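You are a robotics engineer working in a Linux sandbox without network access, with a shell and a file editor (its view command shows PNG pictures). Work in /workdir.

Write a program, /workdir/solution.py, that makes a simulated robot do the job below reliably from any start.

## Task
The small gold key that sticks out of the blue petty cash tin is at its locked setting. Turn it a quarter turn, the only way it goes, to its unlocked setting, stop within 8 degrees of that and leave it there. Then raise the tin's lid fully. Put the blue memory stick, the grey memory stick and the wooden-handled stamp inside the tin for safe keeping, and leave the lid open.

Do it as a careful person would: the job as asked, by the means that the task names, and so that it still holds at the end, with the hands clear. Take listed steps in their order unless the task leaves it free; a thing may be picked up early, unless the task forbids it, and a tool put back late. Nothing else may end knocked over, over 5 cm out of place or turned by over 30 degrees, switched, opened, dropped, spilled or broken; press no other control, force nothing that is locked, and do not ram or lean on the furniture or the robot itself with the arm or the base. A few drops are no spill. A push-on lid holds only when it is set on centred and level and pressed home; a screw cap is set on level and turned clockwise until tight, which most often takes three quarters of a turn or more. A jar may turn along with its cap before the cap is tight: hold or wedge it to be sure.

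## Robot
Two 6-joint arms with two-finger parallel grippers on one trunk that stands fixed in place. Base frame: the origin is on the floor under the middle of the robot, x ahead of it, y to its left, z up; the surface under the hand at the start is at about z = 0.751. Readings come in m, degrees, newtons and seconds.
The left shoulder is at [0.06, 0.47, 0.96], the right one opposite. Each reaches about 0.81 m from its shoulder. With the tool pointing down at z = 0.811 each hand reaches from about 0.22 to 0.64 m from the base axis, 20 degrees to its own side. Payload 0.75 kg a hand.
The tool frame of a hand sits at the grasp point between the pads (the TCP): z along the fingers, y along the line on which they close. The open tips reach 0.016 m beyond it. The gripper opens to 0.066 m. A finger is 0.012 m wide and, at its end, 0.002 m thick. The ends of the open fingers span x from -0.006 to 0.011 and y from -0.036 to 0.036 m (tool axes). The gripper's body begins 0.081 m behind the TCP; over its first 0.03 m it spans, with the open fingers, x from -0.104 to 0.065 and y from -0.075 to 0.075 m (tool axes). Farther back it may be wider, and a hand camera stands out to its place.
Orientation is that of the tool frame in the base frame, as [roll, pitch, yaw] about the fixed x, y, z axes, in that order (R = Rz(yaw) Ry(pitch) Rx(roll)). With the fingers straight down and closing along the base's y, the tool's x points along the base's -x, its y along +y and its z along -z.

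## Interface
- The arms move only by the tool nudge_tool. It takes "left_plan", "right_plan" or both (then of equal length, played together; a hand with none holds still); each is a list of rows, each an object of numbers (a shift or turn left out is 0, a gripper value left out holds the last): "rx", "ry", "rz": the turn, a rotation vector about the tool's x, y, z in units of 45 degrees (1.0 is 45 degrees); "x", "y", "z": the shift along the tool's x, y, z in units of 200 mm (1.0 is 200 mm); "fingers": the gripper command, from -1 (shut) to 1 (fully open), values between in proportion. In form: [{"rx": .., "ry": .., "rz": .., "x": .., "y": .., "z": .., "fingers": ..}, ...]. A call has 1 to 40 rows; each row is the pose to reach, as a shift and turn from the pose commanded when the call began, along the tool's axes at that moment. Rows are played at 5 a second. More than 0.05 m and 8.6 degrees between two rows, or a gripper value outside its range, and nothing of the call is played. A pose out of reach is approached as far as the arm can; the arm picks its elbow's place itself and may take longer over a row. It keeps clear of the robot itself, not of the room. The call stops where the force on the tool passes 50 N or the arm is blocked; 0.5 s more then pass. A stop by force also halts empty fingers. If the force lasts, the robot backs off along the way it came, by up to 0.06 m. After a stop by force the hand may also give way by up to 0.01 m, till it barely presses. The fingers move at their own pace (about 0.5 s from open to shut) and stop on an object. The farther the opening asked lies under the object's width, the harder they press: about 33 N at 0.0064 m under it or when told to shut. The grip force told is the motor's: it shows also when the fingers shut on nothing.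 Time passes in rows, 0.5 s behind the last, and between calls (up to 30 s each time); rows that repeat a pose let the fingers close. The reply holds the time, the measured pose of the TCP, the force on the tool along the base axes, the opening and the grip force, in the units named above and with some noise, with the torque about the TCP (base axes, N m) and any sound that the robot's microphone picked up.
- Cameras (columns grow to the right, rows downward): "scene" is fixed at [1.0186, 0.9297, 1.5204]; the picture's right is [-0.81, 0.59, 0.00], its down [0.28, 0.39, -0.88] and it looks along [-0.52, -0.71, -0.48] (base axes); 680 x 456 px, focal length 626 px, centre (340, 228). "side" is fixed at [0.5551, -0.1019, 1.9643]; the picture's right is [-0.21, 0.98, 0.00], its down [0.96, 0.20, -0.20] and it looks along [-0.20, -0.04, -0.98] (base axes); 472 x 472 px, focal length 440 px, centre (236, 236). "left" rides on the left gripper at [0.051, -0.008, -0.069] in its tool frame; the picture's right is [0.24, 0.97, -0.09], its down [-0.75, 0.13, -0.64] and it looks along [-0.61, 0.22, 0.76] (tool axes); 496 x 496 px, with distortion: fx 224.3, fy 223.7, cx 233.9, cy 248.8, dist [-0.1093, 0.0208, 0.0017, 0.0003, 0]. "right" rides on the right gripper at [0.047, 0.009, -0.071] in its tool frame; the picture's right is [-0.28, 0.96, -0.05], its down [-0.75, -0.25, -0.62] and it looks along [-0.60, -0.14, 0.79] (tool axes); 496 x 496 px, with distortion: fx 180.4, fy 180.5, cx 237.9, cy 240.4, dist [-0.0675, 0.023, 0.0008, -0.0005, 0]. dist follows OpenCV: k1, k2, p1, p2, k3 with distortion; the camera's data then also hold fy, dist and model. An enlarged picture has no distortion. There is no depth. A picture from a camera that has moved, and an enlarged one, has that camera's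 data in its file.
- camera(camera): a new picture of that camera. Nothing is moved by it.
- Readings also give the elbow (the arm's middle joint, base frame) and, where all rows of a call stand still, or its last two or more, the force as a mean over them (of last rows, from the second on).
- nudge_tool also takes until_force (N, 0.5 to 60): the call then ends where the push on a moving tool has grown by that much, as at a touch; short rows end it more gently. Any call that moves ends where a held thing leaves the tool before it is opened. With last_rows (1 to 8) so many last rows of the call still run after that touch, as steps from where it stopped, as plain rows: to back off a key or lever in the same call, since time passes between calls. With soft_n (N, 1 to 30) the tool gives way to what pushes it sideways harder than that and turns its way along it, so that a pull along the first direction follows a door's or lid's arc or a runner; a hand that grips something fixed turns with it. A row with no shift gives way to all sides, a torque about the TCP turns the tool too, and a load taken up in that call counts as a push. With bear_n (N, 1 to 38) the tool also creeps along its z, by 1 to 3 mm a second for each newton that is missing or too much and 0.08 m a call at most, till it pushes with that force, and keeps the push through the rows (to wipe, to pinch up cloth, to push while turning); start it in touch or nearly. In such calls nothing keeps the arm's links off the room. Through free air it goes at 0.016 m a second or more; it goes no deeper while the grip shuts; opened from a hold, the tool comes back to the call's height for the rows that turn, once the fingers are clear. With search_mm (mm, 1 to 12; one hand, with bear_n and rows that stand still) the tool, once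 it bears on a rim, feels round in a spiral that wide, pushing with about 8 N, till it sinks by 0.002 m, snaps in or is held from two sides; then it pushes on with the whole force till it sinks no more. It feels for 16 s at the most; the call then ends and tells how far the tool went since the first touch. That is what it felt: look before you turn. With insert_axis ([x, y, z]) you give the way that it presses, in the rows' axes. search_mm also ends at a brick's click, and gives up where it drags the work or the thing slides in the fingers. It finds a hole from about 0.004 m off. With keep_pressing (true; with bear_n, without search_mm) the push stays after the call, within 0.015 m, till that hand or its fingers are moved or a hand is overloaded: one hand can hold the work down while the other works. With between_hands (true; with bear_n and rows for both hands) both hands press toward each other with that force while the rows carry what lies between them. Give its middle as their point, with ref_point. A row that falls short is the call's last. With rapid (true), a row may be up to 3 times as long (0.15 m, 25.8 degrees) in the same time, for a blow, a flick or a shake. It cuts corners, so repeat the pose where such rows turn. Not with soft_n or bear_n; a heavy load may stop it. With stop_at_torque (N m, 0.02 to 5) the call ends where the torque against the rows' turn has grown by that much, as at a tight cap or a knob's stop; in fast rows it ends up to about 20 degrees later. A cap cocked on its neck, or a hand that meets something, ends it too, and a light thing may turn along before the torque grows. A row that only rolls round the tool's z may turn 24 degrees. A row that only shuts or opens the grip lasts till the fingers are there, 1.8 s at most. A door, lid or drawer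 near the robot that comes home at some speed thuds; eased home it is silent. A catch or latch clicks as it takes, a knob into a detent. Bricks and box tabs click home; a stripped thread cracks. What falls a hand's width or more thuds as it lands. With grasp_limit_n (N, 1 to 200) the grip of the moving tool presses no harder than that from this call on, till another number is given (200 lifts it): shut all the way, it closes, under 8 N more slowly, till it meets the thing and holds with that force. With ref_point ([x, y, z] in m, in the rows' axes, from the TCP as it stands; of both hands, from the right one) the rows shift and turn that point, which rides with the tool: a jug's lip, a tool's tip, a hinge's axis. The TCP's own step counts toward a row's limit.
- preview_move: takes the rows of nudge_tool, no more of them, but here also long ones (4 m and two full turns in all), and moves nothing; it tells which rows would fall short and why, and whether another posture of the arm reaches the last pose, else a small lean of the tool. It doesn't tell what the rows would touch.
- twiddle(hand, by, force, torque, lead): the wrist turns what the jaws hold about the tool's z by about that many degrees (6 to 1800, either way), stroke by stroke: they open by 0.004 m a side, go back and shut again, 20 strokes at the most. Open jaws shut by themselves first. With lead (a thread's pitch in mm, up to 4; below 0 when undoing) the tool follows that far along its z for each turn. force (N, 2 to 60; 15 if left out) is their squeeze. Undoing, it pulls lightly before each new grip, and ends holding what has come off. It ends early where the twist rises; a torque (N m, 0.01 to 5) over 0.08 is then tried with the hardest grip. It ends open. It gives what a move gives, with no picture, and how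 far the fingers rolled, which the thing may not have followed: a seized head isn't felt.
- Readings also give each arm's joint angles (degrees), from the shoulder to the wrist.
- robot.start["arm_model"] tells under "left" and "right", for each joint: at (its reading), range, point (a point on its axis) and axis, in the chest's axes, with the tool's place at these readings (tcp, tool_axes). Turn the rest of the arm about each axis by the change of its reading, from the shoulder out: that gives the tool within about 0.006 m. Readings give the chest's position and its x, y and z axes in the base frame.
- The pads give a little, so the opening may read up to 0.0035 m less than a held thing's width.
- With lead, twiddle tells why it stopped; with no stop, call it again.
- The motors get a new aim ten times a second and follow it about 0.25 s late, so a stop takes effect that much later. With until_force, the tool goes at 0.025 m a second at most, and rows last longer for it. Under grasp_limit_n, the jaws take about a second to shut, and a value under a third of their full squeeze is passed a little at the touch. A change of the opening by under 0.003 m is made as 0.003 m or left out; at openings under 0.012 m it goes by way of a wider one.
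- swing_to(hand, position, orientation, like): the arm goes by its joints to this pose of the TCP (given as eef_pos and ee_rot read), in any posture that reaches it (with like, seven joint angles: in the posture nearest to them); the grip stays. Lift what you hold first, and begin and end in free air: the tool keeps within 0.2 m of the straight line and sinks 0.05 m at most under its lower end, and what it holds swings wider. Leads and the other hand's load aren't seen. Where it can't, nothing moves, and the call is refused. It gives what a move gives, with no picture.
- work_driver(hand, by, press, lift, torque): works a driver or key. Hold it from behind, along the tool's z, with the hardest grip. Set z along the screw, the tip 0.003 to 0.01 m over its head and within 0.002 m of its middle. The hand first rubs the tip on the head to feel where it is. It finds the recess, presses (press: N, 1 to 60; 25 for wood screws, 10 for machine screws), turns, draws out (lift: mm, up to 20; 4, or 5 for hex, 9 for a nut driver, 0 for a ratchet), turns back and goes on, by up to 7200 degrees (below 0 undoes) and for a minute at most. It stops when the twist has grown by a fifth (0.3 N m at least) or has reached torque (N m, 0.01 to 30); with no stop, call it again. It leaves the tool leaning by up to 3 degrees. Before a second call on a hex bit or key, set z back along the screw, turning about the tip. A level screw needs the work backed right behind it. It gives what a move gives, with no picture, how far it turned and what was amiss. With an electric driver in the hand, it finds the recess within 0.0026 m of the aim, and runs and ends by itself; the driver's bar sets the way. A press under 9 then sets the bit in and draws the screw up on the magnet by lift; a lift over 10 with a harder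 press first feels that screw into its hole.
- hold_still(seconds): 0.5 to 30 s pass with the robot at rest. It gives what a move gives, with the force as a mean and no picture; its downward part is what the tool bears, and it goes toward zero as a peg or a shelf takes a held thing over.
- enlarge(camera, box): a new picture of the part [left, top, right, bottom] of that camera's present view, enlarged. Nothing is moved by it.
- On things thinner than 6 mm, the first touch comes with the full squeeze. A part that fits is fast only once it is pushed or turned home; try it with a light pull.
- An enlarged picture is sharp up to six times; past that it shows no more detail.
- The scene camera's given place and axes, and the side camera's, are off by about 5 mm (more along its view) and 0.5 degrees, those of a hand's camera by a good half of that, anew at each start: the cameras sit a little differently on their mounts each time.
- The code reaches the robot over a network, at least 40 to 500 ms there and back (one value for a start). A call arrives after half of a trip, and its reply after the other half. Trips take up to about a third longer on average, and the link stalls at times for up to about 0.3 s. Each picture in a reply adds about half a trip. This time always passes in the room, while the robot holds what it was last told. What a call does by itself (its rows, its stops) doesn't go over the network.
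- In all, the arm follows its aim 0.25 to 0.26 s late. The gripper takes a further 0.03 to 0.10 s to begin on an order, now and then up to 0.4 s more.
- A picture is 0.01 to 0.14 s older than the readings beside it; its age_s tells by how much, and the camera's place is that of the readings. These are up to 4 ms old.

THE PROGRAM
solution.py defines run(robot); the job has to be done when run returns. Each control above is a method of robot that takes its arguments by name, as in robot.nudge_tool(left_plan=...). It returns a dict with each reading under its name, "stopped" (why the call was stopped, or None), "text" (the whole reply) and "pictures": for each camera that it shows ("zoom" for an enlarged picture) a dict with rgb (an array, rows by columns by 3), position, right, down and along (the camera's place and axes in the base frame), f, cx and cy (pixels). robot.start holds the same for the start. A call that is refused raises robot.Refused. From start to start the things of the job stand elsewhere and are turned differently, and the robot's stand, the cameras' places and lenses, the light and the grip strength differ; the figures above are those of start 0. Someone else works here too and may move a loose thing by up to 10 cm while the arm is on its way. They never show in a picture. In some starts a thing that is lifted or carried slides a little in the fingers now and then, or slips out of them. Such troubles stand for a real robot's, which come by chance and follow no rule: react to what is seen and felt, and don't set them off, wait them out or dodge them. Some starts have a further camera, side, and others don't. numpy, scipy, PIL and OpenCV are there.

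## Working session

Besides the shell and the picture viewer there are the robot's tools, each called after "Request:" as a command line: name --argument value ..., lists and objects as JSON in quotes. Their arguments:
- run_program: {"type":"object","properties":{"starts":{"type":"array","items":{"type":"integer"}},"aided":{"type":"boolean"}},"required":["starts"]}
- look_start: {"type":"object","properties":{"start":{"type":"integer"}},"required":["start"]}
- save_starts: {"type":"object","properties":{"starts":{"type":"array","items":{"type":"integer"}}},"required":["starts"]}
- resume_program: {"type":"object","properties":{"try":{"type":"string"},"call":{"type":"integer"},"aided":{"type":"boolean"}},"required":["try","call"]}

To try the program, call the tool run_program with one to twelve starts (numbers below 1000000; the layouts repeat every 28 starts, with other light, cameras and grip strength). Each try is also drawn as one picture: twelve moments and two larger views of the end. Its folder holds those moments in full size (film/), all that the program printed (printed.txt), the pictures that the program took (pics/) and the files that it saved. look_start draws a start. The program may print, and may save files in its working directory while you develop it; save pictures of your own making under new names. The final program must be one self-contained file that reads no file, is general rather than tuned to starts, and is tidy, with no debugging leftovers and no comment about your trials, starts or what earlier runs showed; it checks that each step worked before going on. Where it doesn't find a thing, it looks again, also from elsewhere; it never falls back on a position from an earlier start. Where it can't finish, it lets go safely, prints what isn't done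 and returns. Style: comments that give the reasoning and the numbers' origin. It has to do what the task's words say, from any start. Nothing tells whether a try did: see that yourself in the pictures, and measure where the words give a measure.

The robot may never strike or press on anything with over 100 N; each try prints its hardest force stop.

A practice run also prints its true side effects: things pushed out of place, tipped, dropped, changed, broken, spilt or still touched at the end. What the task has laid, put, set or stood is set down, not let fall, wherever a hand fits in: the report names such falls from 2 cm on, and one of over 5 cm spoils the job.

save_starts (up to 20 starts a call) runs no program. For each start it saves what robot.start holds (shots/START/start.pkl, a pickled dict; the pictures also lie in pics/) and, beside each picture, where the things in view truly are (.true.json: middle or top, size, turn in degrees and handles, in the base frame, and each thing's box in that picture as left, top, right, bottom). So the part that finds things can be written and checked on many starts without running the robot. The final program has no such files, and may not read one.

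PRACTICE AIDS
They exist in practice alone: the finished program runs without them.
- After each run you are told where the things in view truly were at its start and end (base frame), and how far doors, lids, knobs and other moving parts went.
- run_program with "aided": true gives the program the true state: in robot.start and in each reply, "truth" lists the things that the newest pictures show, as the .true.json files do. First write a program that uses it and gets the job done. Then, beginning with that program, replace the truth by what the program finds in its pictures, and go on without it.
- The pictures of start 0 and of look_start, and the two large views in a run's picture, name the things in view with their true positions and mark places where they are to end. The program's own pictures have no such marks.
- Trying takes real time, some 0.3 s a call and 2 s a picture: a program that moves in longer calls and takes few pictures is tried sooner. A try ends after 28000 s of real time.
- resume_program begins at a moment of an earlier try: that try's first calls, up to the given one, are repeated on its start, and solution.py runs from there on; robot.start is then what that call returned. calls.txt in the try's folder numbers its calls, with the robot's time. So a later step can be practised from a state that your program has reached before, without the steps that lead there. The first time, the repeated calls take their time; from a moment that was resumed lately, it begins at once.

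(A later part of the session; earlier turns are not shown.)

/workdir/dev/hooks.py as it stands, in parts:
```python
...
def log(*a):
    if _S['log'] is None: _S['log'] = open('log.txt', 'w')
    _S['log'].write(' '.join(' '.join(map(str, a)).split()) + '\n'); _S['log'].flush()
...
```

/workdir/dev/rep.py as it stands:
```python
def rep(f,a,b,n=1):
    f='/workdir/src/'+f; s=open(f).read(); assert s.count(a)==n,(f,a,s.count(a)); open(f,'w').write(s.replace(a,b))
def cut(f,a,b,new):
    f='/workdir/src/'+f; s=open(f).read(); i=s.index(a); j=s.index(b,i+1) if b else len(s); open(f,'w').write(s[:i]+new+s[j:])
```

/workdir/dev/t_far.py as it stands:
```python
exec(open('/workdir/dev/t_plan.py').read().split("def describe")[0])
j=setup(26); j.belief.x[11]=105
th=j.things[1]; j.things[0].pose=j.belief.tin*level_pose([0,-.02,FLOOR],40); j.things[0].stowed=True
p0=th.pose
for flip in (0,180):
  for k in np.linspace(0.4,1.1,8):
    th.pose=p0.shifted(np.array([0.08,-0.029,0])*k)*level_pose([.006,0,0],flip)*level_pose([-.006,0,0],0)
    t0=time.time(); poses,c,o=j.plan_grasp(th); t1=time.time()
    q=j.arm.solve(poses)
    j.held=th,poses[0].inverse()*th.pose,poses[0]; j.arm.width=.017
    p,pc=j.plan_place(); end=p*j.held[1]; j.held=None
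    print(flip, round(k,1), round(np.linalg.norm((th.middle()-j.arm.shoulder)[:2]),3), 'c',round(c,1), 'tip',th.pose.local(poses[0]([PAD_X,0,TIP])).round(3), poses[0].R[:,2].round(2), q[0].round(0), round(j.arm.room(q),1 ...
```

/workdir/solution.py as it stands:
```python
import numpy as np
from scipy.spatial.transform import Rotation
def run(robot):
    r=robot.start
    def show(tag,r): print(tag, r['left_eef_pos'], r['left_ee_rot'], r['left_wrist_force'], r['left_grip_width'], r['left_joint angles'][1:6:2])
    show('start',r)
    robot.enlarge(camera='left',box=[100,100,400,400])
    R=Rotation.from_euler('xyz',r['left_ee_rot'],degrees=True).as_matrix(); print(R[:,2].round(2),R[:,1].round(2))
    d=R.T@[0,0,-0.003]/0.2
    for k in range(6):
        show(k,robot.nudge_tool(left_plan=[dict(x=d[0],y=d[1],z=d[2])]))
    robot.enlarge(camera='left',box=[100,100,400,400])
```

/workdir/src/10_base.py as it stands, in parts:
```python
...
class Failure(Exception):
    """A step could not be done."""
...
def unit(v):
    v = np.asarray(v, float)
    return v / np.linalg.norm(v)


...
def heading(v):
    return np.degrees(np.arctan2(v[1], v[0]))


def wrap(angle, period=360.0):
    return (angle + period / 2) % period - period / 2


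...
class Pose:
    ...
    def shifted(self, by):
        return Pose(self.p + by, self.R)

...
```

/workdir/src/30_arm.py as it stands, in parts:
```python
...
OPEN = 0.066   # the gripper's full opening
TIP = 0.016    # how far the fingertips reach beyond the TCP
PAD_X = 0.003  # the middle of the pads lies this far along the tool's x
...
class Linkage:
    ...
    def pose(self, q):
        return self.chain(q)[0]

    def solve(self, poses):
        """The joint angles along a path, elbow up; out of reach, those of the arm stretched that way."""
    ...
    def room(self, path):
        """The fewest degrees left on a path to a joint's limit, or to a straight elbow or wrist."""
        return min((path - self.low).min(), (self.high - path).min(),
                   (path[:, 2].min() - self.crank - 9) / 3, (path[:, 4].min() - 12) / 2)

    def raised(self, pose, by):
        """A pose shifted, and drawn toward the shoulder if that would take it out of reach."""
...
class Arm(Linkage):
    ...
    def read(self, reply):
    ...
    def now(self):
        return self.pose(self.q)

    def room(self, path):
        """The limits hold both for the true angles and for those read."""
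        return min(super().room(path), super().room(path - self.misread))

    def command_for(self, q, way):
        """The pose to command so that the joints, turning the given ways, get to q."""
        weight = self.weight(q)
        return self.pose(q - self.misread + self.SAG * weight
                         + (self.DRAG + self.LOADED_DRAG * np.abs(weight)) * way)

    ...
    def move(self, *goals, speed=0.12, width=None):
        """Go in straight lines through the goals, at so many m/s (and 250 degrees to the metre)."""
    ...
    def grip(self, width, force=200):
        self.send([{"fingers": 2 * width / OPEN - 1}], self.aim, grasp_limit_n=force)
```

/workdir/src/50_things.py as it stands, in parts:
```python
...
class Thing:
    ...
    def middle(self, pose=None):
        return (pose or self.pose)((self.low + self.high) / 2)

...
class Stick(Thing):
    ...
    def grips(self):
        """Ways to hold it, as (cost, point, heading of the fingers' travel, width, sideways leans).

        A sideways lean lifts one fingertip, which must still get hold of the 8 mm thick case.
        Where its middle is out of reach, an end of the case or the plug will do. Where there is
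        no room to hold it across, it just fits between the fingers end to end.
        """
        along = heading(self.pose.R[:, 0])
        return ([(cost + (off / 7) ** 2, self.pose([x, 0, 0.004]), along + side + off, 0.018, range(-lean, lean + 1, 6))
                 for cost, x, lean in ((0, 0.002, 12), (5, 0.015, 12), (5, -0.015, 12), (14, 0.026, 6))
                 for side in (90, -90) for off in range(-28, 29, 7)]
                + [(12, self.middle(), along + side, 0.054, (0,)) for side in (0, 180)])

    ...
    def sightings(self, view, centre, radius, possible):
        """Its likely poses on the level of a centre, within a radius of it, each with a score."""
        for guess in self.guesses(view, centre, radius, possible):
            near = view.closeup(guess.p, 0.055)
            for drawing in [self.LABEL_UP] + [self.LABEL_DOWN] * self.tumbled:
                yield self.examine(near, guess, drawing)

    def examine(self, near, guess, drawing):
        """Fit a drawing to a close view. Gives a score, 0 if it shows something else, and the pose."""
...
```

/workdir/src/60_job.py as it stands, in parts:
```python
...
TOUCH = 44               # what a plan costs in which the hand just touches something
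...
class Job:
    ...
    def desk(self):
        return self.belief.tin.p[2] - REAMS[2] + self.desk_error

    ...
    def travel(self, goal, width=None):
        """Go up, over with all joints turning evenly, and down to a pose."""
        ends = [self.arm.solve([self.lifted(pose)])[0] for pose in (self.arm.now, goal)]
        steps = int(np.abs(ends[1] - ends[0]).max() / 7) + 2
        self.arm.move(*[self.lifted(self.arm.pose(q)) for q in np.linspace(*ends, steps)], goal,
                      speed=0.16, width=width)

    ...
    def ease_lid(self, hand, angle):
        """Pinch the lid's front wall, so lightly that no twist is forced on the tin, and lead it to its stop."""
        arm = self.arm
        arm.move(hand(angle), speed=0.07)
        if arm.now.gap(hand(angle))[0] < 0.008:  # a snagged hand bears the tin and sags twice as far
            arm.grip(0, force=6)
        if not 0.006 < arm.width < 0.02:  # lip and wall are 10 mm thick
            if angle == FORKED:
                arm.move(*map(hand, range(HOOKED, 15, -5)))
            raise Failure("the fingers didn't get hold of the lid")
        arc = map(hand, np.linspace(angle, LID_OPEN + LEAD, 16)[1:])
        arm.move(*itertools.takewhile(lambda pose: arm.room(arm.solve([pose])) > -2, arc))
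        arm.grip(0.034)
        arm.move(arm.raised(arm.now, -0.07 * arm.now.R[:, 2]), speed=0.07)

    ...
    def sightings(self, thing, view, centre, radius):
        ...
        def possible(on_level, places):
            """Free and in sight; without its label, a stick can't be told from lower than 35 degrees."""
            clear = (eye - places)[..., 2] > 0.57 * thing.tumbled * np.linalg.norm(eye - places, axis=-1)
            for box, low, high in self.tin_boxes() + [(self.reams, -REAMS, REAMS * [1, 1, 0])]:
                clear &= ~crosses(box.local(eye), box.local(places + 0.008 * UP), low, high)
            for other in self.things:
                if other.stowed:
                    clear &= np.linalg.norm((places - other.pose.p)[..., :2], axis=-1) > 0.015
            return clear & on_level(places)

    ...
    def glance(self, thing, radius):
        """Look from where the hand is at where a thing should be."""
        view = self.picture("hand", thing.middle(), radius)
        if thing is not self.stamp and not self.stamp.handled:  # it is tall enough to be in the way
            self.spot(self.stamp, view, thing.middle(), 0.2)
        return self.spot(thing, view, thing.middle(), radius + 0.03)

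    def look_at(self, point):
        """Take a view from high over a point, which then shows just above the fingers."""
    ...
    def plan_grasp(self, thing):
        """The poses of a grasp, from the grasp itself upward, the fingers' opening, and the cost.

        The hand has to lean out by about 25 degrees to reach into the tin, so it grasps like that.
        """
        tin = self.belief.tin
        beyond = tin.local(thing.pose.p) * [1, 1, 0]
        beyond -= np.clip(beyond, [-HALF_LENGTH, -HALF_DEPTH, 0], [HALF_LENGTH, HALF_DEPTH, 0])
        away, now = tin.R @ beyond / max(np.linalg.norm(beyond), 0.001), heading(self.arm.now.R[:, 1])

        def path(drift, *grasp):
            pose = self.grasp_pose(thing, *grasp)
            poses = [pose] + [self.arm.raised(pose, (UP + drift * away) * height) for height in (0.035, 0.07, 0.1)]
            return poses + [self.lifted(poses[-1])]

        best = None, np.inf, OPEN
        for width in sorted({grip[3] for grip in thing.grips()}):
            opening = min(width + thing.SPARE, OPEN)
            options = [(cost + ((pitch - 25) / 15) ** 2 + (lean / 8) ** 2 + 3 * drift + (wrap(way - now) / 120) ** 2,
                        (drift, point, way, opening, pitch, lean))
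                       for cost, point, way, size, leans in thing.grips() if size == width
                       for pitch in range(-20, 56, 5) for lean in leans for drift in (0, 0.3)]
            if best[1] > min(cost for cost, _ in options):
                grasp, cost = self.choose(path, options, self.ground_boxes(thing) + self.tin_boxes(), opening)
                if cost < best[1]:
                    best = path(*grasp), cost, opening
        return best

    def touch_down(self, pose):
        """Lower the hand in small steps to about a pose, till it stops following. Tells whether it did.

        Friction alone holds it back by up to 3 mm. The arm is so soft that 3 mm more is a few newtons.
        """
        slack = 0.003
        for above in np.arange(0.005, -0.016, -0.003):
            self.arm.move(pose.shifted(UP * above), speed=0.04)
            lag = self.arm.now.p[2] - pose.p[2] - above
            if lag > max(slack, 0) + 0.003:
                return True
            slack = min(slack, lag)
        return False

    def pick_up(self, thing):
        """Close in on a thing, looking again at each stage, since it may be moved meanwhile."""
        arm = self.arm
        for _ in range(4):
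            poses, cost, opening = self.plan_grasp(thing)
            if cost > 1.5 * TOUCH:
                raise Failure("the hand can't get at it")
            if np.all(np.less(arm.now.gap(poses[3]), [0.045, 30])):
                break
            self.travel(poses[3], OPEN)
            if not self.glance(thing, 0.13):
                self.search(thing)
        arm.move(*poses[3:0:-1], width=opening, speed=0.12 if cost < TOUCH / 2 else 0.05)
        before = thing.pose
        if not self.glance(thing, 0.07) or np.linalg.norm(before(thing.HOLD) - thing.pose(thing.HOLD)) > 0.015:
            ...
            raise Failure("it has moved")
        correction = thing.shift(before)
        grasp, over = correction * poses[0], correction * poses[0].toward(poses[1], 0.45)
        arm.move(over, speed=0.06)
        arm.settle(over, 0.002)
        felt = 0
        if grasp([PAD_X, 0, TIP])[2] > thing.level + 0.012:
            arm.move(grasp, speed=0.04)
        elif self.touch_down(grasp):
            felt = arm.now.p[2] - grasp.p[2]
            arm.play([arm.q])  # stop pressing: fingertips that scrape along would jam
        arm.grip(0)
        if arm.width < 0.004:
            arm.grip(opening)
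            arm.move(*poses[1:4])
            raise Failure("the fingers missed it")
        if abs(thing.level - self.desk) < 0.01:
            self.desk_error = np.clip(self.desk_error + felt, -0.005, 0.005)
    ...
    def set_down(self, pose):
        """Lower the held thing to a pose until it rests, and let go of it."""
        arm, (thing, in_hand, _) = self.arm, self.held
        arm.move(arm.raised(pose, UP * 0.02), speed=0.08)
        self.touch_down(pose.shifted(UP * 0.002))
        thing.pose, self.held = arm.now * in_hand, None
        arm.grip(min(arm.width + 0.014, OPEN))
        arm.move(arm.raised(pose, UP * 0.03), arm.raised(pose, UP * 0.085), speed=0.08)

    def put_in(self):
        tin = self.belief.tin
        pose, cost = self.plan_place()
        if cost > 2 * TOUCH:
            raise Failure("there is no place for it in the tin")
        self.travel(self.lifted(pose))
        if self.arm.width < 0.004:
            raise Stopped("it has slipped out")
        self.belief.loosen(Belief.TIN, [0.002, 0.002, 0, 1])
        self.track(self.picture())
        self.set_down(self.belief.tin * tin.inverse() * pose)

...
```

```bash
cd /workdir && python - <<'EOF'
exec(open('/workdir/dev/rep.py').read())
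rep('60_job.py','for pitch in range(-20, 56, 5) for lean','for pitch in range(-20, 51, 5) for lean')
rep('60_job.py','''        The hand has to lean out by about 25 degrees to reach into the tin, so it grasps like that.
''','''        The hand has to lean out by about 25 degrees to reach into the tin, so it grasps like that.
        Beyond 50 degrees its camera would touch the desk.
''')
rep('30_arm.py','''    def command_for(self, q, way):''','''    def reaches(self, pose):
        """A pose up to 2 degrees beyond a limit is still met within about a centimetre."""
        return self.room(self.solve([pose])) > -2

    def command_for(self, q, way):''')
rep('60_job.py','itertools.takewhile(lambda pose: arm.room(arm.solve([pose])) > -2, arc)','itertools.takewhile(arm.reaches, arc)')
cut('60_job.py','    def touch_down(self, pose):','    def pick_up(','''    def touch_down(self, pose, press):
        """Lower the hand in small steps to about a pose, till it lags by press. Tells whether it did.

        Friction alone holds it back by up to 3 mm, and by a step more where a joint sticks.
        The arm is so soft that each step of 3 mm is a few newtons.
        """
        slack = 0.003
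        steps = (pose.shifted(UP * above) for above in np.arange(0.005, -0.012 - press, -0.003))
        for step in itertools.takewhile(self.arm.reaches, steps):
            self.arm.move(step, speed=0.04)
            lag = self.arm.now.p[2] - step.p[2]
            if lag > max(slack, 0) + press:
                return True
            slack = min(slack, lag)
        return False

''')
rep('60_job.py','''        elif self.touch_down(grasp):
''','''        elif self.touch_down(grasp, 0.006):  # 3 mm too high, leaning fingers shut over a stick
''')
rep('60_job.py','self.touch_down(pose.shifted(UP * 0.002))','self.touch_down(pose.shifted(UP * 0.002), 0.003)')
EOF
cat > dev/far.py <<'EOF'

# ---- practice only: carry the grey stick out to the edge of reach first
_pa = Job.put_away
def _far_away(j, th):
    if th is j.things[1]:
        try:
            j.travel(j.plan_grasp(th)[0][3], OPEN); j.glance(th, .13); p0 = th.pose
            d = (th.middle() - j.arm.shoulder) * [1, 1, 0]
            for far in np.arange(0.775, 0.72, -0.005):
                th.pose = p0.shifted(unit(d) * (far - np.linalg.norm(d))); poses, c, _ = j.plan_grasp(th)
                if c < 45: break
            g = poses[0]; x = (g([PAD_X, 0, TIP]) - th.pose.p)[:2]; way = heading(g.R[:, 1]); th.pose = p0
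            grips = th.grips
            th.grips = lambda: [(0, *min(grips(), key=lambda k: np.linalg.norm((k[1] - th.pose.p)[:2] - x) * 1000 + abs(wrap(k[2] - way)))[1:])]
            try: j.pick_up(th)
            finally: del th.grips
            j.travel(j.arm.raised(g, UP * 0.03)); j.set_down(g); j.arm.grip(OPEN)
            th.pose = p0; th.handled = False; j.look_at(j.belief.tin.p); log('FAR', far)
        except Failure as e: log('HARNESS', e)
    _pa(j, th)
Job.put_away = _far_away
EOF
cat src/*.py dev/hooks.py dev/far.py > solution.py; python -c "import solution"
```

```text
(no output)
```

Request:
run_program --starts '[53982,987652,129,133]' --aided true

```text
start 53982: the program ran to its end; ended at 230 s after 124 calls; force stops 0; side effects: none; picture: runs/059_start53982/film.png
truly, at the start (base frame, m): petty cash tin lock middle [0.514, 0.086, 0.887], turned to 0.0 degrees (shut 0.0, open 90.0); petty cash tin lid middle [0.511, 0.015, 0.929], turned to -0.0 degrees (shut 0.0, open 105.0); backup memory stick middle [0.415, 0.162, 0.752], turned 97.0 degrees; archive memory stick middle [0.676, 0.185, 0.752], turned 93.0 degrees; petty cash tin middle [0.511, 0.012, 0.879], turned 178.0 degrees; paid stamp middle [0.294, 0.041, 0.787], turned -96.0 degrees; petty cash key middle [0.514, 0.103, 0.885], turned 178.0 degrees; laptop lid middle [0.534, -0.591, 0.874], turned to 116.3 degrees (shut 0.0, open 116.0)
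truly, at the end (base frame, m): petty cash tin lock middle [0.513, 0.083, 0.885], turned to 90.0 degrees (shut 0.0, open 90.0); petty cash tin lid middle [0.507, -0.121, 0.987], turned to 105.0 degrees (shut 0.0, open 105.0); backup memory stick middle [0.521, -0.015, 0.862], turned -138.0 degrees; cash box top [0.51, 0.009, 0.856], turned 179.0 degrees; archive memory stick middle [0.573, -0.006, 0.863], turned 67.0 degrees; petty cash tin middle [0.51, 0.009, 0.879], turned 179.0 degrees; paid stamp middle [0.438, 0.007, 0.898], turned -111.0 degrees; petty cash key middle [0.511, 0.1, 0.885], turned 4.0 degrees; coin middle [0.426, 0.04, 0.858], turned 7.0 degrees; coin middle [0.461, -0.012, 0.858], turned -165.0 degrees; coin middle [0.505, -0.017, 0.858], turned 148.0 degrees; coin middle [0.549, -0.013, 0.858], turned 101.0 degrees; ream of paper middle [0.521, -0.006, 0.826], turned -176.0 degrees; lid middle [0.837, 0.254, 0.958], turned 116.0 degrees; laptop lid middle [0.534, -0.591, 0.874], turned to 116.3 degrees (shut 0.0, open 116.0); ream of paper middle [0.521, -0.006, 0.774], turned -178.0 degrees
truly, parts that move: petty cash tin lock turns from 0 (shut) to 90 (open) degrees: 0 at the start, 0 to 90 on the way, 90 at the end; petty cash tin lid turns from 0 (shut) to 105 (open) degrees: -0 at the start, -0 to 105 on the way, 105 at the end; laptop lid turns from 0 (shut) to 116 (open) degrees: 116.3 at the start, 116.3 to 116.3 on the way, 116.3 at the end; calculator divide key slides from 0 (shut) to 2 (open) mm: -0 at the start, -0 to -0 on the way, -0 at the end; calculator power-off key slides from 0 (shut) to 2 (open) mm: -0 at the start, -0 to -0 on the way, -0 at the end; calculator times key slides from 0 (shut) to 2 (open) mm: -0 at the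 start, -0 to -0 on the way, -0 at the end

start 987652: the program ran to its end; ended at 419 s after 251 calls; force stops 0; side effects: none; picture: runs/059_start987652/film.png
truly, at the start (base frame, m): petty cash tin lock middle [0.479, 0.048, 0.879], turned to 0.0 degrees (shut 0.0, open 90.0); petty cash tin lid middle [0.475, -0.023, 0.921], turned to -0.0 degrees (shut 0.0, open 105.0); backup memory stick middle [0.37, 0.161, 0.745], turned 85.0 degrees; archive memory stick middle [0.652, 0.122, 0.745], turned 91.0 degrees; petty cash tin middle [0.475, -0.025, 0.871], turned 178.0 degrees; paid stamp middle [0.313, 0.235, 0.78], turned -57.0 degrees; petty cash key middle [0.479, 0.066, 0.877], turned 178.0 degrees; ream of paper middle [0.474, -0.055, 0.819], turned 180.0 degrees
truly, at the end (base frame, m): petty cash tin lock middle [0.479, 0.045, 0.877], turned to 90.0 degrees (shut 0.0, open 90.0); petty cash tin lid middle [0.469, -0.158, 0.979], turned to 105.0 degrees (shut 0.0, open 105.0); backup memory stick middle [0.475, -0.029, 0.853], turned 61.0 degrees; archive memory stick middle [0.712, 0.082, 0.745], turned 82.0 degrees; petty cash tin middle [0.474, -0.028, 0.871], turned 178.0 degrees; paid stamp middle [0.418, -0.048, 0.89], turned -37.0 degrees; petty cash key middle [0.478, 0.063, 0.877], turned 2.0 degrees; coin middle [0.467, 0.002, 0.85], turned -88.0 degrees; coin middle [0.434, -0.002, 0.85], turned -41.0 degrees; coin middle [0.391, 0.005, 0.85], turned 6.0 degrees; coin middle [0.511, -0.004, 0.85], turned -135.0 degrees; coin middle [0.554, 0.0, 0.85], turned 178.0 degrees; coin middle [0.469, -0.055, 0.85], turned 147.0 degrees; coin middle [0.513, -0.052, 0.85], turned 100.0 degrees; coin middle [0.393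, -0.053, 0.85], turned -119.0 degrees; coin middle [0.545, -0.058, 0.85], turned 53.0 degrees
truly, parts that move: petty cash tin lock turns from 0 (shut) to 90 (open) degrees: 0 at the start, 0 to 90 on the way, 90 at the end; petty cash tin lid turns from 0 (shut) to 105 (open) degrees: -0 at the start, -0 to 105 on the way, 105 at the end; calculator power-off key slides from 0 (shut) to 2 (open) mm: -0 at the start, -0 to -0 on the way, -0 at the end; calculator divide key slides from 0 (shut) to 2 (open) mm: -0 at the start, -0 to -0 on the way, -0 at the end; calculator times key slides from 0 (shut) to 2 (open) mm: -0 at the start, -0 to -0 on the way, -0 at the end
Leaving the grey memory stick: it couldn't be put in.
Not done: setting the grey memory stick down in the tin.

start 129: the program ran to its end; ended at 229 s after 146 calls; force stops 0; side effects: none; picture: runs/059_start129/film.png
truly, at the start (base frame, m): petty cash tin lock middle [0.509, 0.072, 0.881], turned to 0.0 degrees (shut 0.0, open 90.0); petty cash tin lid middle [0.52, 0.002, 0.922], turned to -0.0 degrees (shut 0.0, open 105.0); backup memory stick middle [0.397, 0.161, 0.746], turned 99.0 degrees; archive memory stick middle [0.699, 0.2, 0.746], turned 100.0 degrees; petty cash tin middle [0.52, -0.001, 0.873], turned -171.0 degrees; paid stamp middle [0.315, 0.114, 0.781], turned -1.0 degrees; petty cash key middle [0.506, 0.089, 0.879], turned -171.0 degrees; laptop lid middle [0.583, -0.622, 0.868], turned to 116.3 degrees (shut 0.0, open 116.0)
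truly, at the end (base frame, m): petty cash tin lock middle [0.512, 0.068, 0.878], turned to 90.0 degrees (shut 0.0, open 90.0); petty cash tin lid middle [0.538, -0.134, 0.98], turned to 105.0 degrees (shut 0.0, open 105.0); backup memory stick middle [0.522, -0.021, 0.856], turned -116.0 degrees; archive memory stick middle [0.555, -0.003, 0.856], turned 64.0 degrees; petty cash tin middle [0.52, -0.005, 0.873], turned -172.0 degrees; paid stamp middle [0.447, -0.017, 0.891], turned -56.0 degrees; petty cash key middle [0.507, 0.085, 0.879], turned 11.0 degrees; coin middle [0.477, 0.016, 0.851], turned -31.0 degrees; coin middle [0.445, -0.042, 0.851], turned -109.0 degrees; ream of paper middle [0.537, -0.038, 0.82], turned -173.0 degrees; lid middle [0.825, 0.125, 0.952], turned 122.0 degrees; ream of paper middle [0.537, -0.038, 0.768], turned -175.0 degrees; laptop lid middle [0.583, -0.622, 0.868], turned to 116.3 degrees (shut 0.0, open 116.0); water bottle middle [0.825, 0.125, 0.849], turned 122.0 degrees
truly, parts that move: petty cash tin lock turns from 0 (shut) to 90 (open) degrees: 0 at the start, 0 to 90 on the way, 90 at the end; petty cash tin lid turns from 0 (shut) to 105 (open) degrees: -0 at the start, -0 to 105 on the way, 105 at the end; laptop lid turns from 0 (shut) to 116 (open) degrees: 116.3 at the start, 116.3 to 116.3 on the way, 116.3 at the end; calculator power-off key slides from 0 (shut) to 2 (open) mm: -0 at the start, -0 to -0 on the way, -0 at the end; calculator divide key slides from 0 (shut) to 2 (open) mm: -0 at the start, -0 to -0 on the way, -0 at the end

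start 133: the program ran to its end; ended at 377 s after 210 calls; force stops 0; side effects: none; picture: runs/059_start133/film.png
truly, at the start (base frame, m): petty cash tin lock middle [0.507, 0.09, 0.883], turned to 0.0 degrees (shut 0.0, open 90.0); petty cash tin lid middle [0.503, 0.019, 0.925], turned to -0.0 degrees (shut 0.0, open 105.0); backup memory stick middle [0.425, 0.208, 0.749], turned 86.0 degrees; archive memory stick middle [0.698, 0.201, 0.749], turned 82.0 degrees; petty cash tin middle [0.503, 0.017, 0.875], turned 177.0 degrees; paid stamp middle [0.302, 0.32, 0.784], turned -98.0 degrees; laptop lid middle [0.444, -0.59, 0.871], turned to 116.3 degrees (shut 0.0, open 116.0); petty cash key middle [0.507, 0.108, 0.882], turned 177.0 degrees
truly, at the end (base frame, m): petty cash tin lock middle [0.505, 0.084, 0.881], turned to 90.0 degrees (shut 0.0, open 90.0); petty cash tin lid middle [0.497, -0.12, 0.983], turned to 105.0 degrees (shut 0.0, open 105.0); backup memory stick middle [0.505, -0.005, 0.859], turned -115.0 degrees; cash box top [0.502, 0.01, 0.853], turned 178.0 degrees; archive memory stick middle [0.742, 0.17, 0.749], turned 77.0 degrees; petty cash tin middle [0.502, 0.01, 0.875], turned 178.0 degrees; paid stamp middle [0.428, 0.011, 0.894], turned -74.0 degrees; petty cash key middle [0.505, 0.101, 0.882], turned 0.0 degrees; coin middle [0.452, -0.009, 0.854], turned -165.0 degrees; coin middle [0.54, -0.011, 0.854], turned 100.0 degrees; laptop lid middle [0.444, -0.59, 0.871], turned to 116.3 degrees (shut 0.0, open 116.0); coin middle [0.572, -0.016, 0.854], turned 53.0 degrees; ream of paper middle [0.506, -0.007, 0.823], turned 177.0 degrees; ream of paper middle [0.505, -0.007, 0.771], turned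 175.0 degrees; lid middle [0.878, 0.222, 0.955], turned 91.0 degrees
truly, parts that move: petty cash tin lock turns from 0 (shut) to 90 (open) degrees: 0 at the start, 0 to 90 on the way, 90 at the end; petty cash tin lid turns from 0 (shut) to 105 (open) degrees: -0 at the start, -0 to 105 on the way, 105 at the end; laptop lid turns from 0 (shut) to 116 (open) degrees: 116.3 at the start, 116.3 to 116.3 on the way, 116.3 at the end
Leaving the grey memory stick: it slipped from the fingers and fell into the tin.
Not done: setting the grey memory stick down in the tin.
```

```bash
cd /workdir && cat > dev/fl.sh <<'EOF'
# fl.sh RUN pattern n : short log from a pattern on
n=$(grep -n "$2" /workdir/runs/$1/log.txt | head -1 | cut -d: -f1); sed -n "$n,\$p" /workdir/runs/$1/log.txt | grep -v "spot stamp\|PIC\|match \|choose" | head -$3 | sed -E 's/ t[0-9]+ play//; s/<[a-z_]+//; s/ tw=.*//; s/ gf=[0-9.]+//; s/ F=\[[^]]*\]//; s/ up 1.0//; s/ tilt 90//; s/0\.([0-9])/.\1/g' | cut -c1-170
EOF
for s in 53982 987652 129 133; do echo == $s; grep "FAR\|HARNESS\|FAILURE\|!!\|grasp grey" runs/059_start$s/log.txt | cut -c1-24 | tr '\n' ';' | sed 's/grasp grey cost//g'; echo; done; sh dev/fl.sh 059_start133 FAR 45
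```

```text
== 53982
 3.7 open; 186.2 op; 164.9 op; 112.1 op; 75.8 ope; 50.9 ope; 39.8 ope; 0.1 open;FAILURE Failure it has m;HARNESS it has moved; 0.0 open; 0.0 open;
== 987652
 7.7 open; 108.6 op; 71.1 ope; 51.1 ope; 44.3 ope; 0.5 open;FAR 0.76; 2.3 open; 34.4 ope;FAILURE Failure the fing; 88.4 ope;FAILURE Failure the hand; 121.2 op;FAILURE Failure the hand; 90.2 ope;FAILURE Failure the hand; 94.9 ope;FAILURE Failure the hand; 91.0 ope;FAILURE Failure the hand;FAILURE Failure it could;
== 129
 4.9 open; 109.8 op; 77.4 ope; 55.5 ope; 40.9 ope; 0.5 open;FAR 0.76; 2.6 open; 27.7 ope;
== 133
 3.3 open; 71.7 ope; 48.4 ope; 33.1 ope; 0.1 open;FAR 0.765; 1.1 open; 30.1 ope;!! nudge_tool stopped in;FAILURE Stopped stopped ; 20.8 ope; 19.8 ope;FAILURE Failure it has m; 23.6 ope; 19.4 ope;FAILURE Failure it has m; 20.8 ope; 14.4 ope;FAILURE Failure the fing;FAILURE Hopeless it slip;
FAR .765
grasp grey cost 1.1 open .034 [.701 .208 .759] z[ .64 -.08 -.77] y[.13 .99 0. ]
c99 travel n=16 p=[.703 .209 .861] err=[1.6 .9 1.5] .5d q=[ 26. 55. 49. -19. 39. 30.] w=.066
spot grey True [.755 .186 .744] z0 .740 yaw 167 sc [.91, .52] TRUE [.753 .178 .749] z0 .745 yaw 77.0
grasp grey cost 3.1 open .034 [.726 .195 .759] z[ .67 -.23 -.7 ] y[ .22 .97 -.1 ]
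c101 pick_up n=11 p=[.727 .193 .797] err=[ 1.4 -1.7 3.1] .5d q=[23. 64. 45. -8. 25. 19.] w=.0341
spot grey True [.752 .186 .744] z0 .740 yaw 169 sc [.72] TRUE [.753 .178 .749] z0 .745 yaw 77.0
c103 pick_up n=2 p=[.723 .192 .778] err=[ .6 -1.6 2.7] .6d q=[ 24. 66. 46. -11. 23. 23.] w=.0341
c104 settle n=1 p=[.723 .194 .775] err=[.5 .8 .3] .3d q=[ 24. 66. 46. -13. 23. 25.] w=.0341
c105 touch_down n=2 p=[.724 .192 .768] err=[ 1.5 -1.3 3.8] .6d q=[ 24. 67. 45. -12. 22. 25.] w=.0341
c106 touch_down n=1 p=[.724 .192 .766] err=[ 1.3 -1.5 5.1] .7d q=[ 24. 67. 45. -12. 22. 24.] w=.0341
c107 touch_down n=2 p=[.723 .192 .761] err=[ .8 -.8 2.6] .3d q=[ 24. 68. 45. -12. 22. 24.] w=.0341
c108 touch_down n=1 p=[.724 .193 .758] err=[ 1.1 -.2 3.1] .8d q=[ 24. 68. 45. -13. 21. 26.] w=.0341
c109 touch_down n=1 p=[.724 .192 .758] err=[ 1.6 -1.2 6. ] .6d q=[ 24. 69. 44. -12. 22. 24.] w=.0343
c110 touch_down n=2 p=[.726 .191 .758] err=[ 3.2 -2. 9.3] 1.0d q=[ 24. 69. 44. -12. 22. 25.] w=.0341
c111 pick_up n=1 p=[.726 .191 .758] err=[ .1 -.1 .1] .1d q=[ 24. 69. 44. -13. 22. 25.] w=.0341
c112 grip (0,) w=.0109 p=[.7257 .1904 .7583]
!! nudge_tool stopped in row 5 (left hand): the held thing left the tool; the commanded pose is now the measured one []
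FAILURE Stopped stopped in row 5 (left hand): the held thing left the tool; the commanded pose is now the measured one
c114 grip (.03,) w=.0299 p=[.7255 .1928 .8279]
c116 travel n=10 p=[.615 .239 .939] err=[ 1.5 -.4 -3.8] .4d q=[23. 43. 48. -0. 74. 0.] w=.066
spot grey True [.748 .184 .744] z0 .740 yaw 158 sc [.74] TRUE [.742 .176 .749] z0 .745 yaw 68.0
spot grey True [.748 .184 .744] z0 .740 yaw 158 sc [] TRUE [.742 .176 .749] z0 .745 yaw 68.0
grasp grey cost 2.8 open .034 [.719 .195 .759] z[ .65 -.28 -.7 ] y[.48 .87 .1 ]
c118 travel n=9 p=[.72 .194 .859] err=[ .8 -1.3 .7] .3d q=[23. 57. 48. 0. 30. -9.] w=.066
spot grey True [.747 .183 .744] z0 .740 yaw 159 sc [.94] TRUE [.742 .176 .749] z0 .745 yaw 68.0
grasp grey cost 19.8 open .034 [.719 .195 .759] z[ .63 -.32 -.7 ] y[ .35 .93 -.1 ]
c120 pick_up n=7 p=[.72 .194 .796] err=[ .7 -1.4 2.7] .6d q=[22. 62. 49. 10. 23. -4.] w=.0341
spot grey False sc [] TRUE [.742 .176 .749] z0 .745 yaw 68.0
c122 pick_up n=4 p=[.719 .194 .859] err=[ .5 -1. .7] .5d q=[22. 56. 49. 8. 30. -2.] w=.0341
FAILURE Failure it has moved
c123 travel n=8 p=[.627 .233 .939] err=[ 1.5 -1. -3.8] .1d q=[23. 43. 50. -0. 67. 0.] w=.066
spot grey False sc [.79] TRUE [.742 .176 .749] z0 .745 yaw 68.0
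c125 travel n=4 p=[.61 .176 .948] err=[.7 .8 5. ] .6d q=[28. 45. 44. 0. 70. -0.] w=.066
spot grey True [.75 .183 .744] z0 .740 yaw 159 sc [.82, .41, .78, .37] TRUE [.742 .176 .749] z0 .745 yaw 68.0
spot grey True [.75 .183 .744] z0 .740 yaw 159 sc [] TRUE [.742 .176 .749] z0 .745 yaw 68.0
grasp grey cost 23.6 open .034 [.722 .196 .759] z[ .63 -.32 -.7 ] y[ .35 .93 -.1 ]
c127 travel n=9 p=[.722 .195 .859] err=[ .3 -1.1 .2] .3d q=[22. 57. 47. 7. 31. -1.] w=.066
spot grey True [.746 .183 .744] z0 .740 yaw 159 sc [.92] TRUE [.742 .176 .749] z0 .745 yaw 68.0
grasp grey cost 19.4 open .034 [.718 .196 .759] z[ .63 -.33 -.7 ] y[ .36 .93 -.1 ]
c129 pick_up n=5 p=[.72 .195 .795] err=[ 1.6 -.8 2. ] .1d q=[21. 63. 49. 11. 24. -5.] w=.0341
spot grey False sc [] TRUE [.742 .176 .749] z0 .745 yaw 68.0
c131 pick_up n=4 p=[.72 .196 .861] err=[ 1.4 -.1 2. ] .4d q=[21. 56. 49. 8. 30. -3.] w=.0341
FAILURE Failure it has moved
c132 travel n=8 p=[.627 .232 .938] err=[ 2.1 -1.8 -4.4] .2d q=[23. 43. 50. 0. 67. -0.] w=.066
```

```bash
cd /workdir; sh dev/fl.sh 059_start133 FAR 100 | tail -n +46 | grep -v travel | sed -E 's/ TRUE.*//; s/ w=.034.*//' | head -42; echo; sh dev/fl.sh 059_start987652 FAR 24 | sed -E 's/ w=.034.*//' | tail -n +4; echo; sh dev/fl.sh 059_start129 FAR 19 | tail -n +4 | sed -E 's/ w=.034.*//'; grep -A0 "PIC" runs/059_start133/log.txt | sed -n '22,34p' | cut -c1-22 | tr '\n' ';'
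```

```text
spot grey False sc [.77]
spot grey False sc [.81, .38, .38, .38]
spot grey False sc [.7, .36]
spot grey False sc []
spot grey False sc [.69, .58, .69, .59]
spot grey False sc [.36, .36, .49]
spot grey False sc []
spot grey False sc []
spot grey False sc [.38]
spot grey True [.746 .178 .745] z0 .741 yaw 159 sc [.96, .42]
spot grey True [.746 .178 .745] z0 .741 yaw 159 sc []
grasp grey cost 2.8 open .034 [.718 .19 .76 ] z[ .63 -.33 -.7 ] y[ .36 .93 -.1 ]
spot grey True [.742 .185 .745] z0 .741 yaw 159 sc [.92]
grasp grey cost 14.4 open .034 [.723 .195 .762] z[ .65 -.31 -.69] y[ .23 .95 -.21]
c152 pick_up n=6 p=[.724 .195 .799] err=[1.6 .5 2.4] .4d q=[22. 63. 48. 6. 22. 9.]
spot grey True [.738 .186 .745] z0 .741 yaw 159 sc [.74]
c154 pick_up n=2 p=[.719 .195 .779] err=[ .8 -.6 1.8] .6d q=[22. 64. 50. 9. 19. 5.]
c155 settle n=1 p=[.719 .195 .779] err=[ .7 -.7 1.9] .2d q=[22. 64. 50. 9. 20. 5.]
c156 settle n=1 p=[.719 .195 .779] err=[ .6 -.6 1.7] .2d q=[22. 64. 50. 9. 20. 5.]
c157 touch_down n=2 p=[.72 .195 .77 ] err=[ 1.8 -.6 3.5] .9d q=[22. 65. 50. 10. 18. 5.]
c158 touch_down n=1 p=[.72 .195 .766] err=[ 1.2 -.5 2.9] .5d q=[22. 66. 49. 9. 19. 5.]
c159 touch_down n=1 p=[.719 .196 .763] err=[ .5 -.1 2.2] .2d q=[22. 66. 49. 9. 19. 5.]
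c160 touch_down n=1 p=[.72 .195 .762] err=[ 1.4 -1.1 4.1] .8d q=[22. 66. 49. 11. 18. 4.]
c161 touch_down n=1 p=[.721 .195 .76 ] err=[ 2.2 -1.3 5. ] .6d q=[22. 67. 48. 10. 18. 4.] w=.0338
c162 touch_down n=2 p=[.721 .195 .759] err=[ 2.6 -1.3 7.5] 1.0d q=[22. 67. 49. 10. 18. 4.] w=.0338
c163 touch_down n=2 p=[.722 .194 .759] err=[ 3.2 -1.5 1.7] .8d q=[22. 67. 48. 10. 18. 4.]
c164 pick_up n=1 p=[.722 .194 .76 ] err=[ .6 -.6 1. ] .4d q=[22. 67. 48. 11. 18. 3.]
c165 grip (0,) w=.0 p=[.7234 .193 .7626]
c166 grip (.034,)
c167 pick_up n=6 p=[.723 .195 .861] err=[ .8 .3 -.8] .3d q=[22. 57. 48. 6. 29. 9.]
FAILURE Failure the fingers missed it
spot grey False sc [.78]
spot grey False sc [.8]
spot grey False sc [.68]
spot grey False sc []
spot grey True [ .512 -.001 .853] z0 .849 yaw 155 sc [.71, .57, .72, .6]
spot grey True [ .512 -.001 .853] z0 .849 yaw 155 sc []
FAILURE Hopeless it slipped from the fingers and fell into the tin
c178 back_off n=4 p=[.428 .098 1.081] err=[ .6 -.3 -.8] .0d q=[45. 30. 44. -0. 96. -0.] w=.066

spot grey True [.706 .091 .743] z0 .739 yaw 163 sc [.89] TRUE [.708 .088 .745] z0 .741 yaw 74.0
grasp grey cost 34.4 open .034 [.679 .104 .758] z[ .57 -.42 -.7 ] y[ .51 .86 -.1 ]
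c104 pick_up n=17 p=[.679 .102 .795] err=[ .2 -2. 1.5] .3d q=[29. 64. 45. 13. 26. -8.]
spot grey True [.705 .091 .743] z0 .739 yaw 161 sc [.67] TRUE [.708 .088 .745] z0 .741 yaw 74.0
c106 pick_up n=2 p=[.679 .104 .776] err=[ .6 -.5 2.1] .2d q=[ 29. 66. 45. 17. 24. -14.]
c107 settle n=1 p=[.679 .104 .775] err=[ 1.4 -.3 1. ] .7d q=[ 29. 67. 45. 18. 24. -15.]
c108 touch_down n=2 p=[.678 .105 .764] err=[-.4 .1 .5] .1d q=[ 29. 68. 45. 18. 23. -15.]
c109 touch_down n=1 p=[.678 .105 .761] err=[.3 .2 1.2] .1d q=[ 29. 68. 45. 18. 23. -15.]
c110 touch_down n=1 p=[.679 .105 .76 ] err=[1.1 .1 3.1] .3d q=[ 29. 68. 44. 18. 23. -15.]
c111 touch_down n=1 p=[.68 .104 .758] err=[ 1.6 -.6 4.4] .6d q=[ 29. 69. 44. 18. 23. -16.]
c112 touch_down n=1 p=[.679 .103 .757] err=[ 1.5 -1.3 5.9] .7d q=[ 29. 69. 44. 19. 23. -16.] w=.0338
c113 touch_down n=2 p=[.68 .103 .757] err=[ 2.1 -1.6 8.9] .8d q=[ 29. 69. 44. 18. 23. -15.]
c114 pick_up n=1 p=[.68 .103 .757] err=[-.4 .3 -.2] .3d q=[ 29. 69. 44. 18. 22. -16.] w=.0338
c115 grip (0,) w=.0 p=[.6783 .1036 .7559]
c116 grip (.034,) w=.0336 p=[.6774 .1005 .7566]
c117 pick_up n=6 p=[.68 .104 .858] err=[1.5 .4 .1] .4d q=[29. 59. 44. 10. 33. -5.]
FAILURE Failure the fingers missed it
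c118 travel n=8 p=[.596 .16 .933] err=[ 3.5 1.3 -8. ] .4d q=[30. 44. 48. -0. 68. -0.] w=.0659
spot grey False sc [.65] TRUE [.712 .082 .745] z0 .741 yaw 82.0
c120 travel n=3 p=[.585 .137 .949] err=[ .3 -.1 8.1] .6d q=[32. 44. 45. -0. 70. 0.] w=.0659
spot grey False sc [.67] TRUE [.712 .082 .745] z0 .741 yaw 82.0

spot grey True [.748 .176 .744] z0 .740 yaw 172 sc [.97] TRUE [.753 .173 .746] z0 .742 yaw 83.0
grasp grey cost 27.7 open .034 [.718 .183 .759] z[ .67 -.25 -.7 ] y[ .25 .96 -.1 ]
c95 pick_up n=18 p=[.719 .182 .796] err=[ .3 -1. 2.4] .5d q=[24. 63. 47. -6. 24. 17.] w=.0339
spot grey True [.746 .177 .744] z0 .740 yaw 173 sc [.85] TRUE [.753 .173 .746] z0 .742 yaw 83.0
c97 pick_up n=2 p=[.716 .183 .774] err=[-.5 -.3 -.2] .3d q=[25. 65. 48. -9. 22. 21.] w=.0339
c98 touch_down n=2 p=[.717 .183 .766] err=[ 1.1 -.3 1.7] .5d q=[ 25. 67. 47. -11. 21. 22.] w=.0339
c99 touch_down n=1 p=[.717 .183 .764] err=[ 1.1 -.3 3. ] .5d q=[ 25. 67. 47. -10. 21. 22.] w=.0339
c100 touch_down n=1 p=[.716 .183 .76 ] err=[.2 .5 2.4] .4d q=[ 25. 67. 47. -11. 21. 23.] w=.0339
c101 touch_down n=1 p=[.717 .183 .758] err=[1. .2 3. ] .3d q=[ 25. 68. 46. -11. 21. 22.] w=.0339
c102 touch_down n=1 p=[.718 .182 .758] err=[ 2.1 -.6 6.2] .7d q=[ 25. 68. 46. -10. 21. 22.] w=.0339
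c103 touch_down n=2 p=[.719 .182 .758] err=[ 2.6 -.8 9.1] 1.0d q=[ 25. 68. 46. -11. 20. 23.] w=.0339
c104 pick_up n=1 p=[.719 .182 .758] err=[ .1 -.1 0. ] .1d q=[ 25. 68. 46. -11. 20. 23.] w=.0339
c105 grip (0,) w=.0106 p=[.7189 .183 .7574]
c106 pick_up n=11 p=[.712 .185 .942] err=[ .8 -1.1 .3] .2d q=[24. 51. 43. -4. 41. 15.] w=.0106
place cost 5.1 [.014 .012 .043] z[ .3 -.25 -.92] y[ .44 .89 -.1 ]
c107 travel n=12 p=[.519 .025 .964] err=[ 1. -.3 .2] .2d q=[45. 48. 36. -2. 73. 20.] w=.0106
--;c49 PIC v12 hand glanc;--;c51 PIC v13 hand glanc;--;c61 PIC v14 hand put_i;--;c70 PIC v15 hand glanc;--;c72 PIC v16 hand glanc;--;c74 PIC v17 hand glanc;--;
```

```bash
cd /workdir && L=runs/059_start133/log.txt; n=$(grep -n "spot blue" $L | tail -1 | cut -d: -f1); sed -n "1,${n}p" $L | grep "match tin" | tail -1 | cut -c1-70; sed -n "${n}p" $L | cut -c1-150; m=$(grep -n "Hopeless" $L | cut -d: -f1); sed -n "$((m-6)),${m}p" $L | cut -c1-150
```

```text
match tin r33 q=0.76 tin [0.51 0.014 0.844] -1.2 s-0.000 lid 106.2 key
spot blue True [ 0.514 -0.001 0.852] z0 0.848 yaw -25 up 1.0 sc [0.85] TRUE [ 0.505 -0.005 0.859] z0 0.853 yaw -115.0 tilt 90
spot grey False sc [] TRUE [0.742 0.17 0.749] z0 0.745 yaw 77.0 tilt 90
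c176 t314 play travel<look_at n=10 p=[0.437 0.089 1.043] err=[1.1 0.7 4.3] 0.6d q=[45. 30. 50. -0. 89. 0.] F=[-16. 16. -10.] w=0.066 gf=0.1 tw=-0.03
c177 PIC v44 hand look_at<views_about
match tin r20 q=0.82 tin [0.509 0.014 0.845] -0.9 s-0.001 lid 105.9 key 98.5 tip [-74.1 74.8 181.7] innov [-0.4 0.1 -0.7] dq [-2.2 0.4 0.1 4.4 -0. -1.
spot grey True [ 0.512 -0.001 0.853] z0 0.849 yaw 155 up 1.0 sc [0.71, 0.57, 0.72, 0.6] TRUE [0.742 0.17 0.749] z0 0.745 yaw 77.0 tilt 90
spot grey True [ 0.512 -0.001 0.853] z0 0.849 yaw 155 up 1.0 sc [] TRUE [0.742 0.17 0.749] z0 0.745 yaw 77.0 tilt 90
FAILURE Hopeless it slipped from the fingers and fell into the tin
```

```bash
cd /workdir && python - <<'EOF'
exec(open('/workdir/dev/rep.py').read())
rep('50_things.py','''                yield self.examine(near, guess, drawing)
''','''                score, pose = self.examine(near, guess, drawing)
                if possible(pose.p):
                    yield score, pose
''')
rep('50_things.py','((0, 0.002, 12), (5, 0.015, 12), (5, -0.015, 12), (14, 0.026, 6))','((0, 0.002, 12), (5, 0.01, 6), (5, -0.01, 6), (18, 0.022, 6))')
rep('50_things.py','''        Where its middle is out of reach, an end of the case or the plug will do. Where there is
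        no room to hold it across, it just fits between the fingers end to end.
''','''        Where its middle is out of reach, the last 11 mm of the case or the plug will do. Where there
        is no room to hold it across, it just fits between the fingers end to end.
''')
rep('60_job.py','''            """Free and in sight; without its label, a stick can't be told from lower than 35 degrees."""
            clear = (eye - places)[..., 2] > 0.57 * thing.tumbled * np.linalg.norm(eye - places, axis=-1)
''','''            """Free and in sight; without its label, a stick is told only from close by or from over 35 degrees."""
            far = np.linalg.norm(eye - places, axis=-1)
            clear = (far < 0.16) | ((eye - places)[..., 2] > 0.57 * thing.tumbled * far)
''')
EOF
sed -i 's/if c < 45: break/if c < 40: break/' dev/far.py; OMP_NUM_THREADS=1 python dev/t_far.py | cut -c1-110; cat src/*.py dev/hooks.py dev/far.py > solution.py; python -c "import solution"
```

```text
0 0.4 0.713 c 4.5 tip [ 0.005 -0.001  0.007] [ 0.63 -0.2  -0.75] [ 26.  65.  48. -12.  27.  35.] 5.1 0s place 
0 0.5 0.721 c 11.0 tip [ 0.005 -0.002  0.007] [ 0.67 -0.28 -0.69] [25. 65. 51. -5. 19. 22.] 3.3 1s place 8.1 [
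0 0.6 0.73 c 12.1 tip [ 0.005 -0.002  0.007] [ 0.67 -0.28 -0.69] [25. 67. 46. -4. 21. 22.] 3.0 1s place 8.1 [-
0 0.7 0.738 c 29.0 tip [ 0.006 -0.002  0.008] [ 0.73 -0.28 -0.63] [ 25.  67.  47. -14.  14.  31.] 1.2 2s place
0 0.8 0.747 c 43.0 tip [ 0.006 -0.002  0.008] [ 0.73 -0.28 -0.63] [ 25.  70.  42. -11.  17.  29.] -0.1 2s plac
0 0.9 0.755 c 55.6 tip [ 0.024 -0.001  0.006] [ 0.67 -0.38 -0.64] [ 23.  69.  45.  18.  17. -13.] 1.4 2s place
0 1.0 0.764 c 84.9 tip [ 0.024 -0.001  0.006] [ 0.67 -0.38 -0.64] [ 23.  72.  39.  15.  20. -11.] -1.5 2s plac
0 1.1 0.772 c 147.6 tip [ 0.024 -0.001  0.006] [ 0.67 -0.38 -0.64] [23. 75. 31. 13. 24. -8.] -5.3 2s place 4.1
180 0.4 0.713 c 4.3 tip [0.    0.001 0.007] [ 0.56 -0.21 -0.8 ] [26. 66. 44. -5. 34. 29.] 4.2 0s place 5.8 [-0
180 0.5 0.721 c 7.3 tip [-0.     0.001  0.007] [ 0.6  -0.28 -0.75] [25. 65. 47.  1. 26. 18.] 5.0 0s place 5.1 
180 0.6 0.73 c 10.3 tip [-0.001  0.002  0.007] [ 0.67 -0.28 -0.69] [25. 65. 50. -5. 19. 23.] 3.5 1s place 8.2 
180 0.7 0.738 c 15.4 tip [-0.001  0.002  0.007] [ 0.67 -0.28 -0.69] [25. 67. 45. -4. 22. 22.] 2.5 1s place 8.2
180 0.8 0.747 c 29.4 tip [-0.002  0.002  0.008] [ 0.73 -0.28 -0.63] [ 26.  68.  47. -14.  15.  32.] 1.5 2s pla
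180 0.9 0.755 c 42.6 tip [-0.012  0.001  0.006] [ 0.67 -0.38 -0.64] [ 23.  69.  45.  18.  17. -13.] 1.4 2s pla
180 1.0 0.764 c 71.9 tip [-0.012  0.001  0.006] [ 0.67 -0.38 -0.64] [ 23.  72.  39.  15.  20. -11.] -1.5 2s pl
180 1.1 0.772 c 134.6 tip [-0.012  0.001  0.006] [ 0.67 -0.38 -0.64] [23. 75. 31. 13. 24. -8.] -5.3 2s place 4
```

```bash
cd /workdir && python - <<'EOF'
exec(open('/workdir/dev/rep.py').read())
rep('50_things.py','(18, 0.022, 6))','(18, 0.024, 6))')
rep('60_job.py','''            if cost > 1.5 * TOUCH:
                raise Failure("the hand can't get at it")''','''            if cost > 2 * TOUCH:
                raise Failure("the hand can't get at it")''')
EOF
sed -i 's/if c < 40: break/if c < 50: break/' dev/far.py; cat src/*.py dev/hooks.py dev/far.py > solution.py; python -c "import solution"
```

```text
(no output)
```

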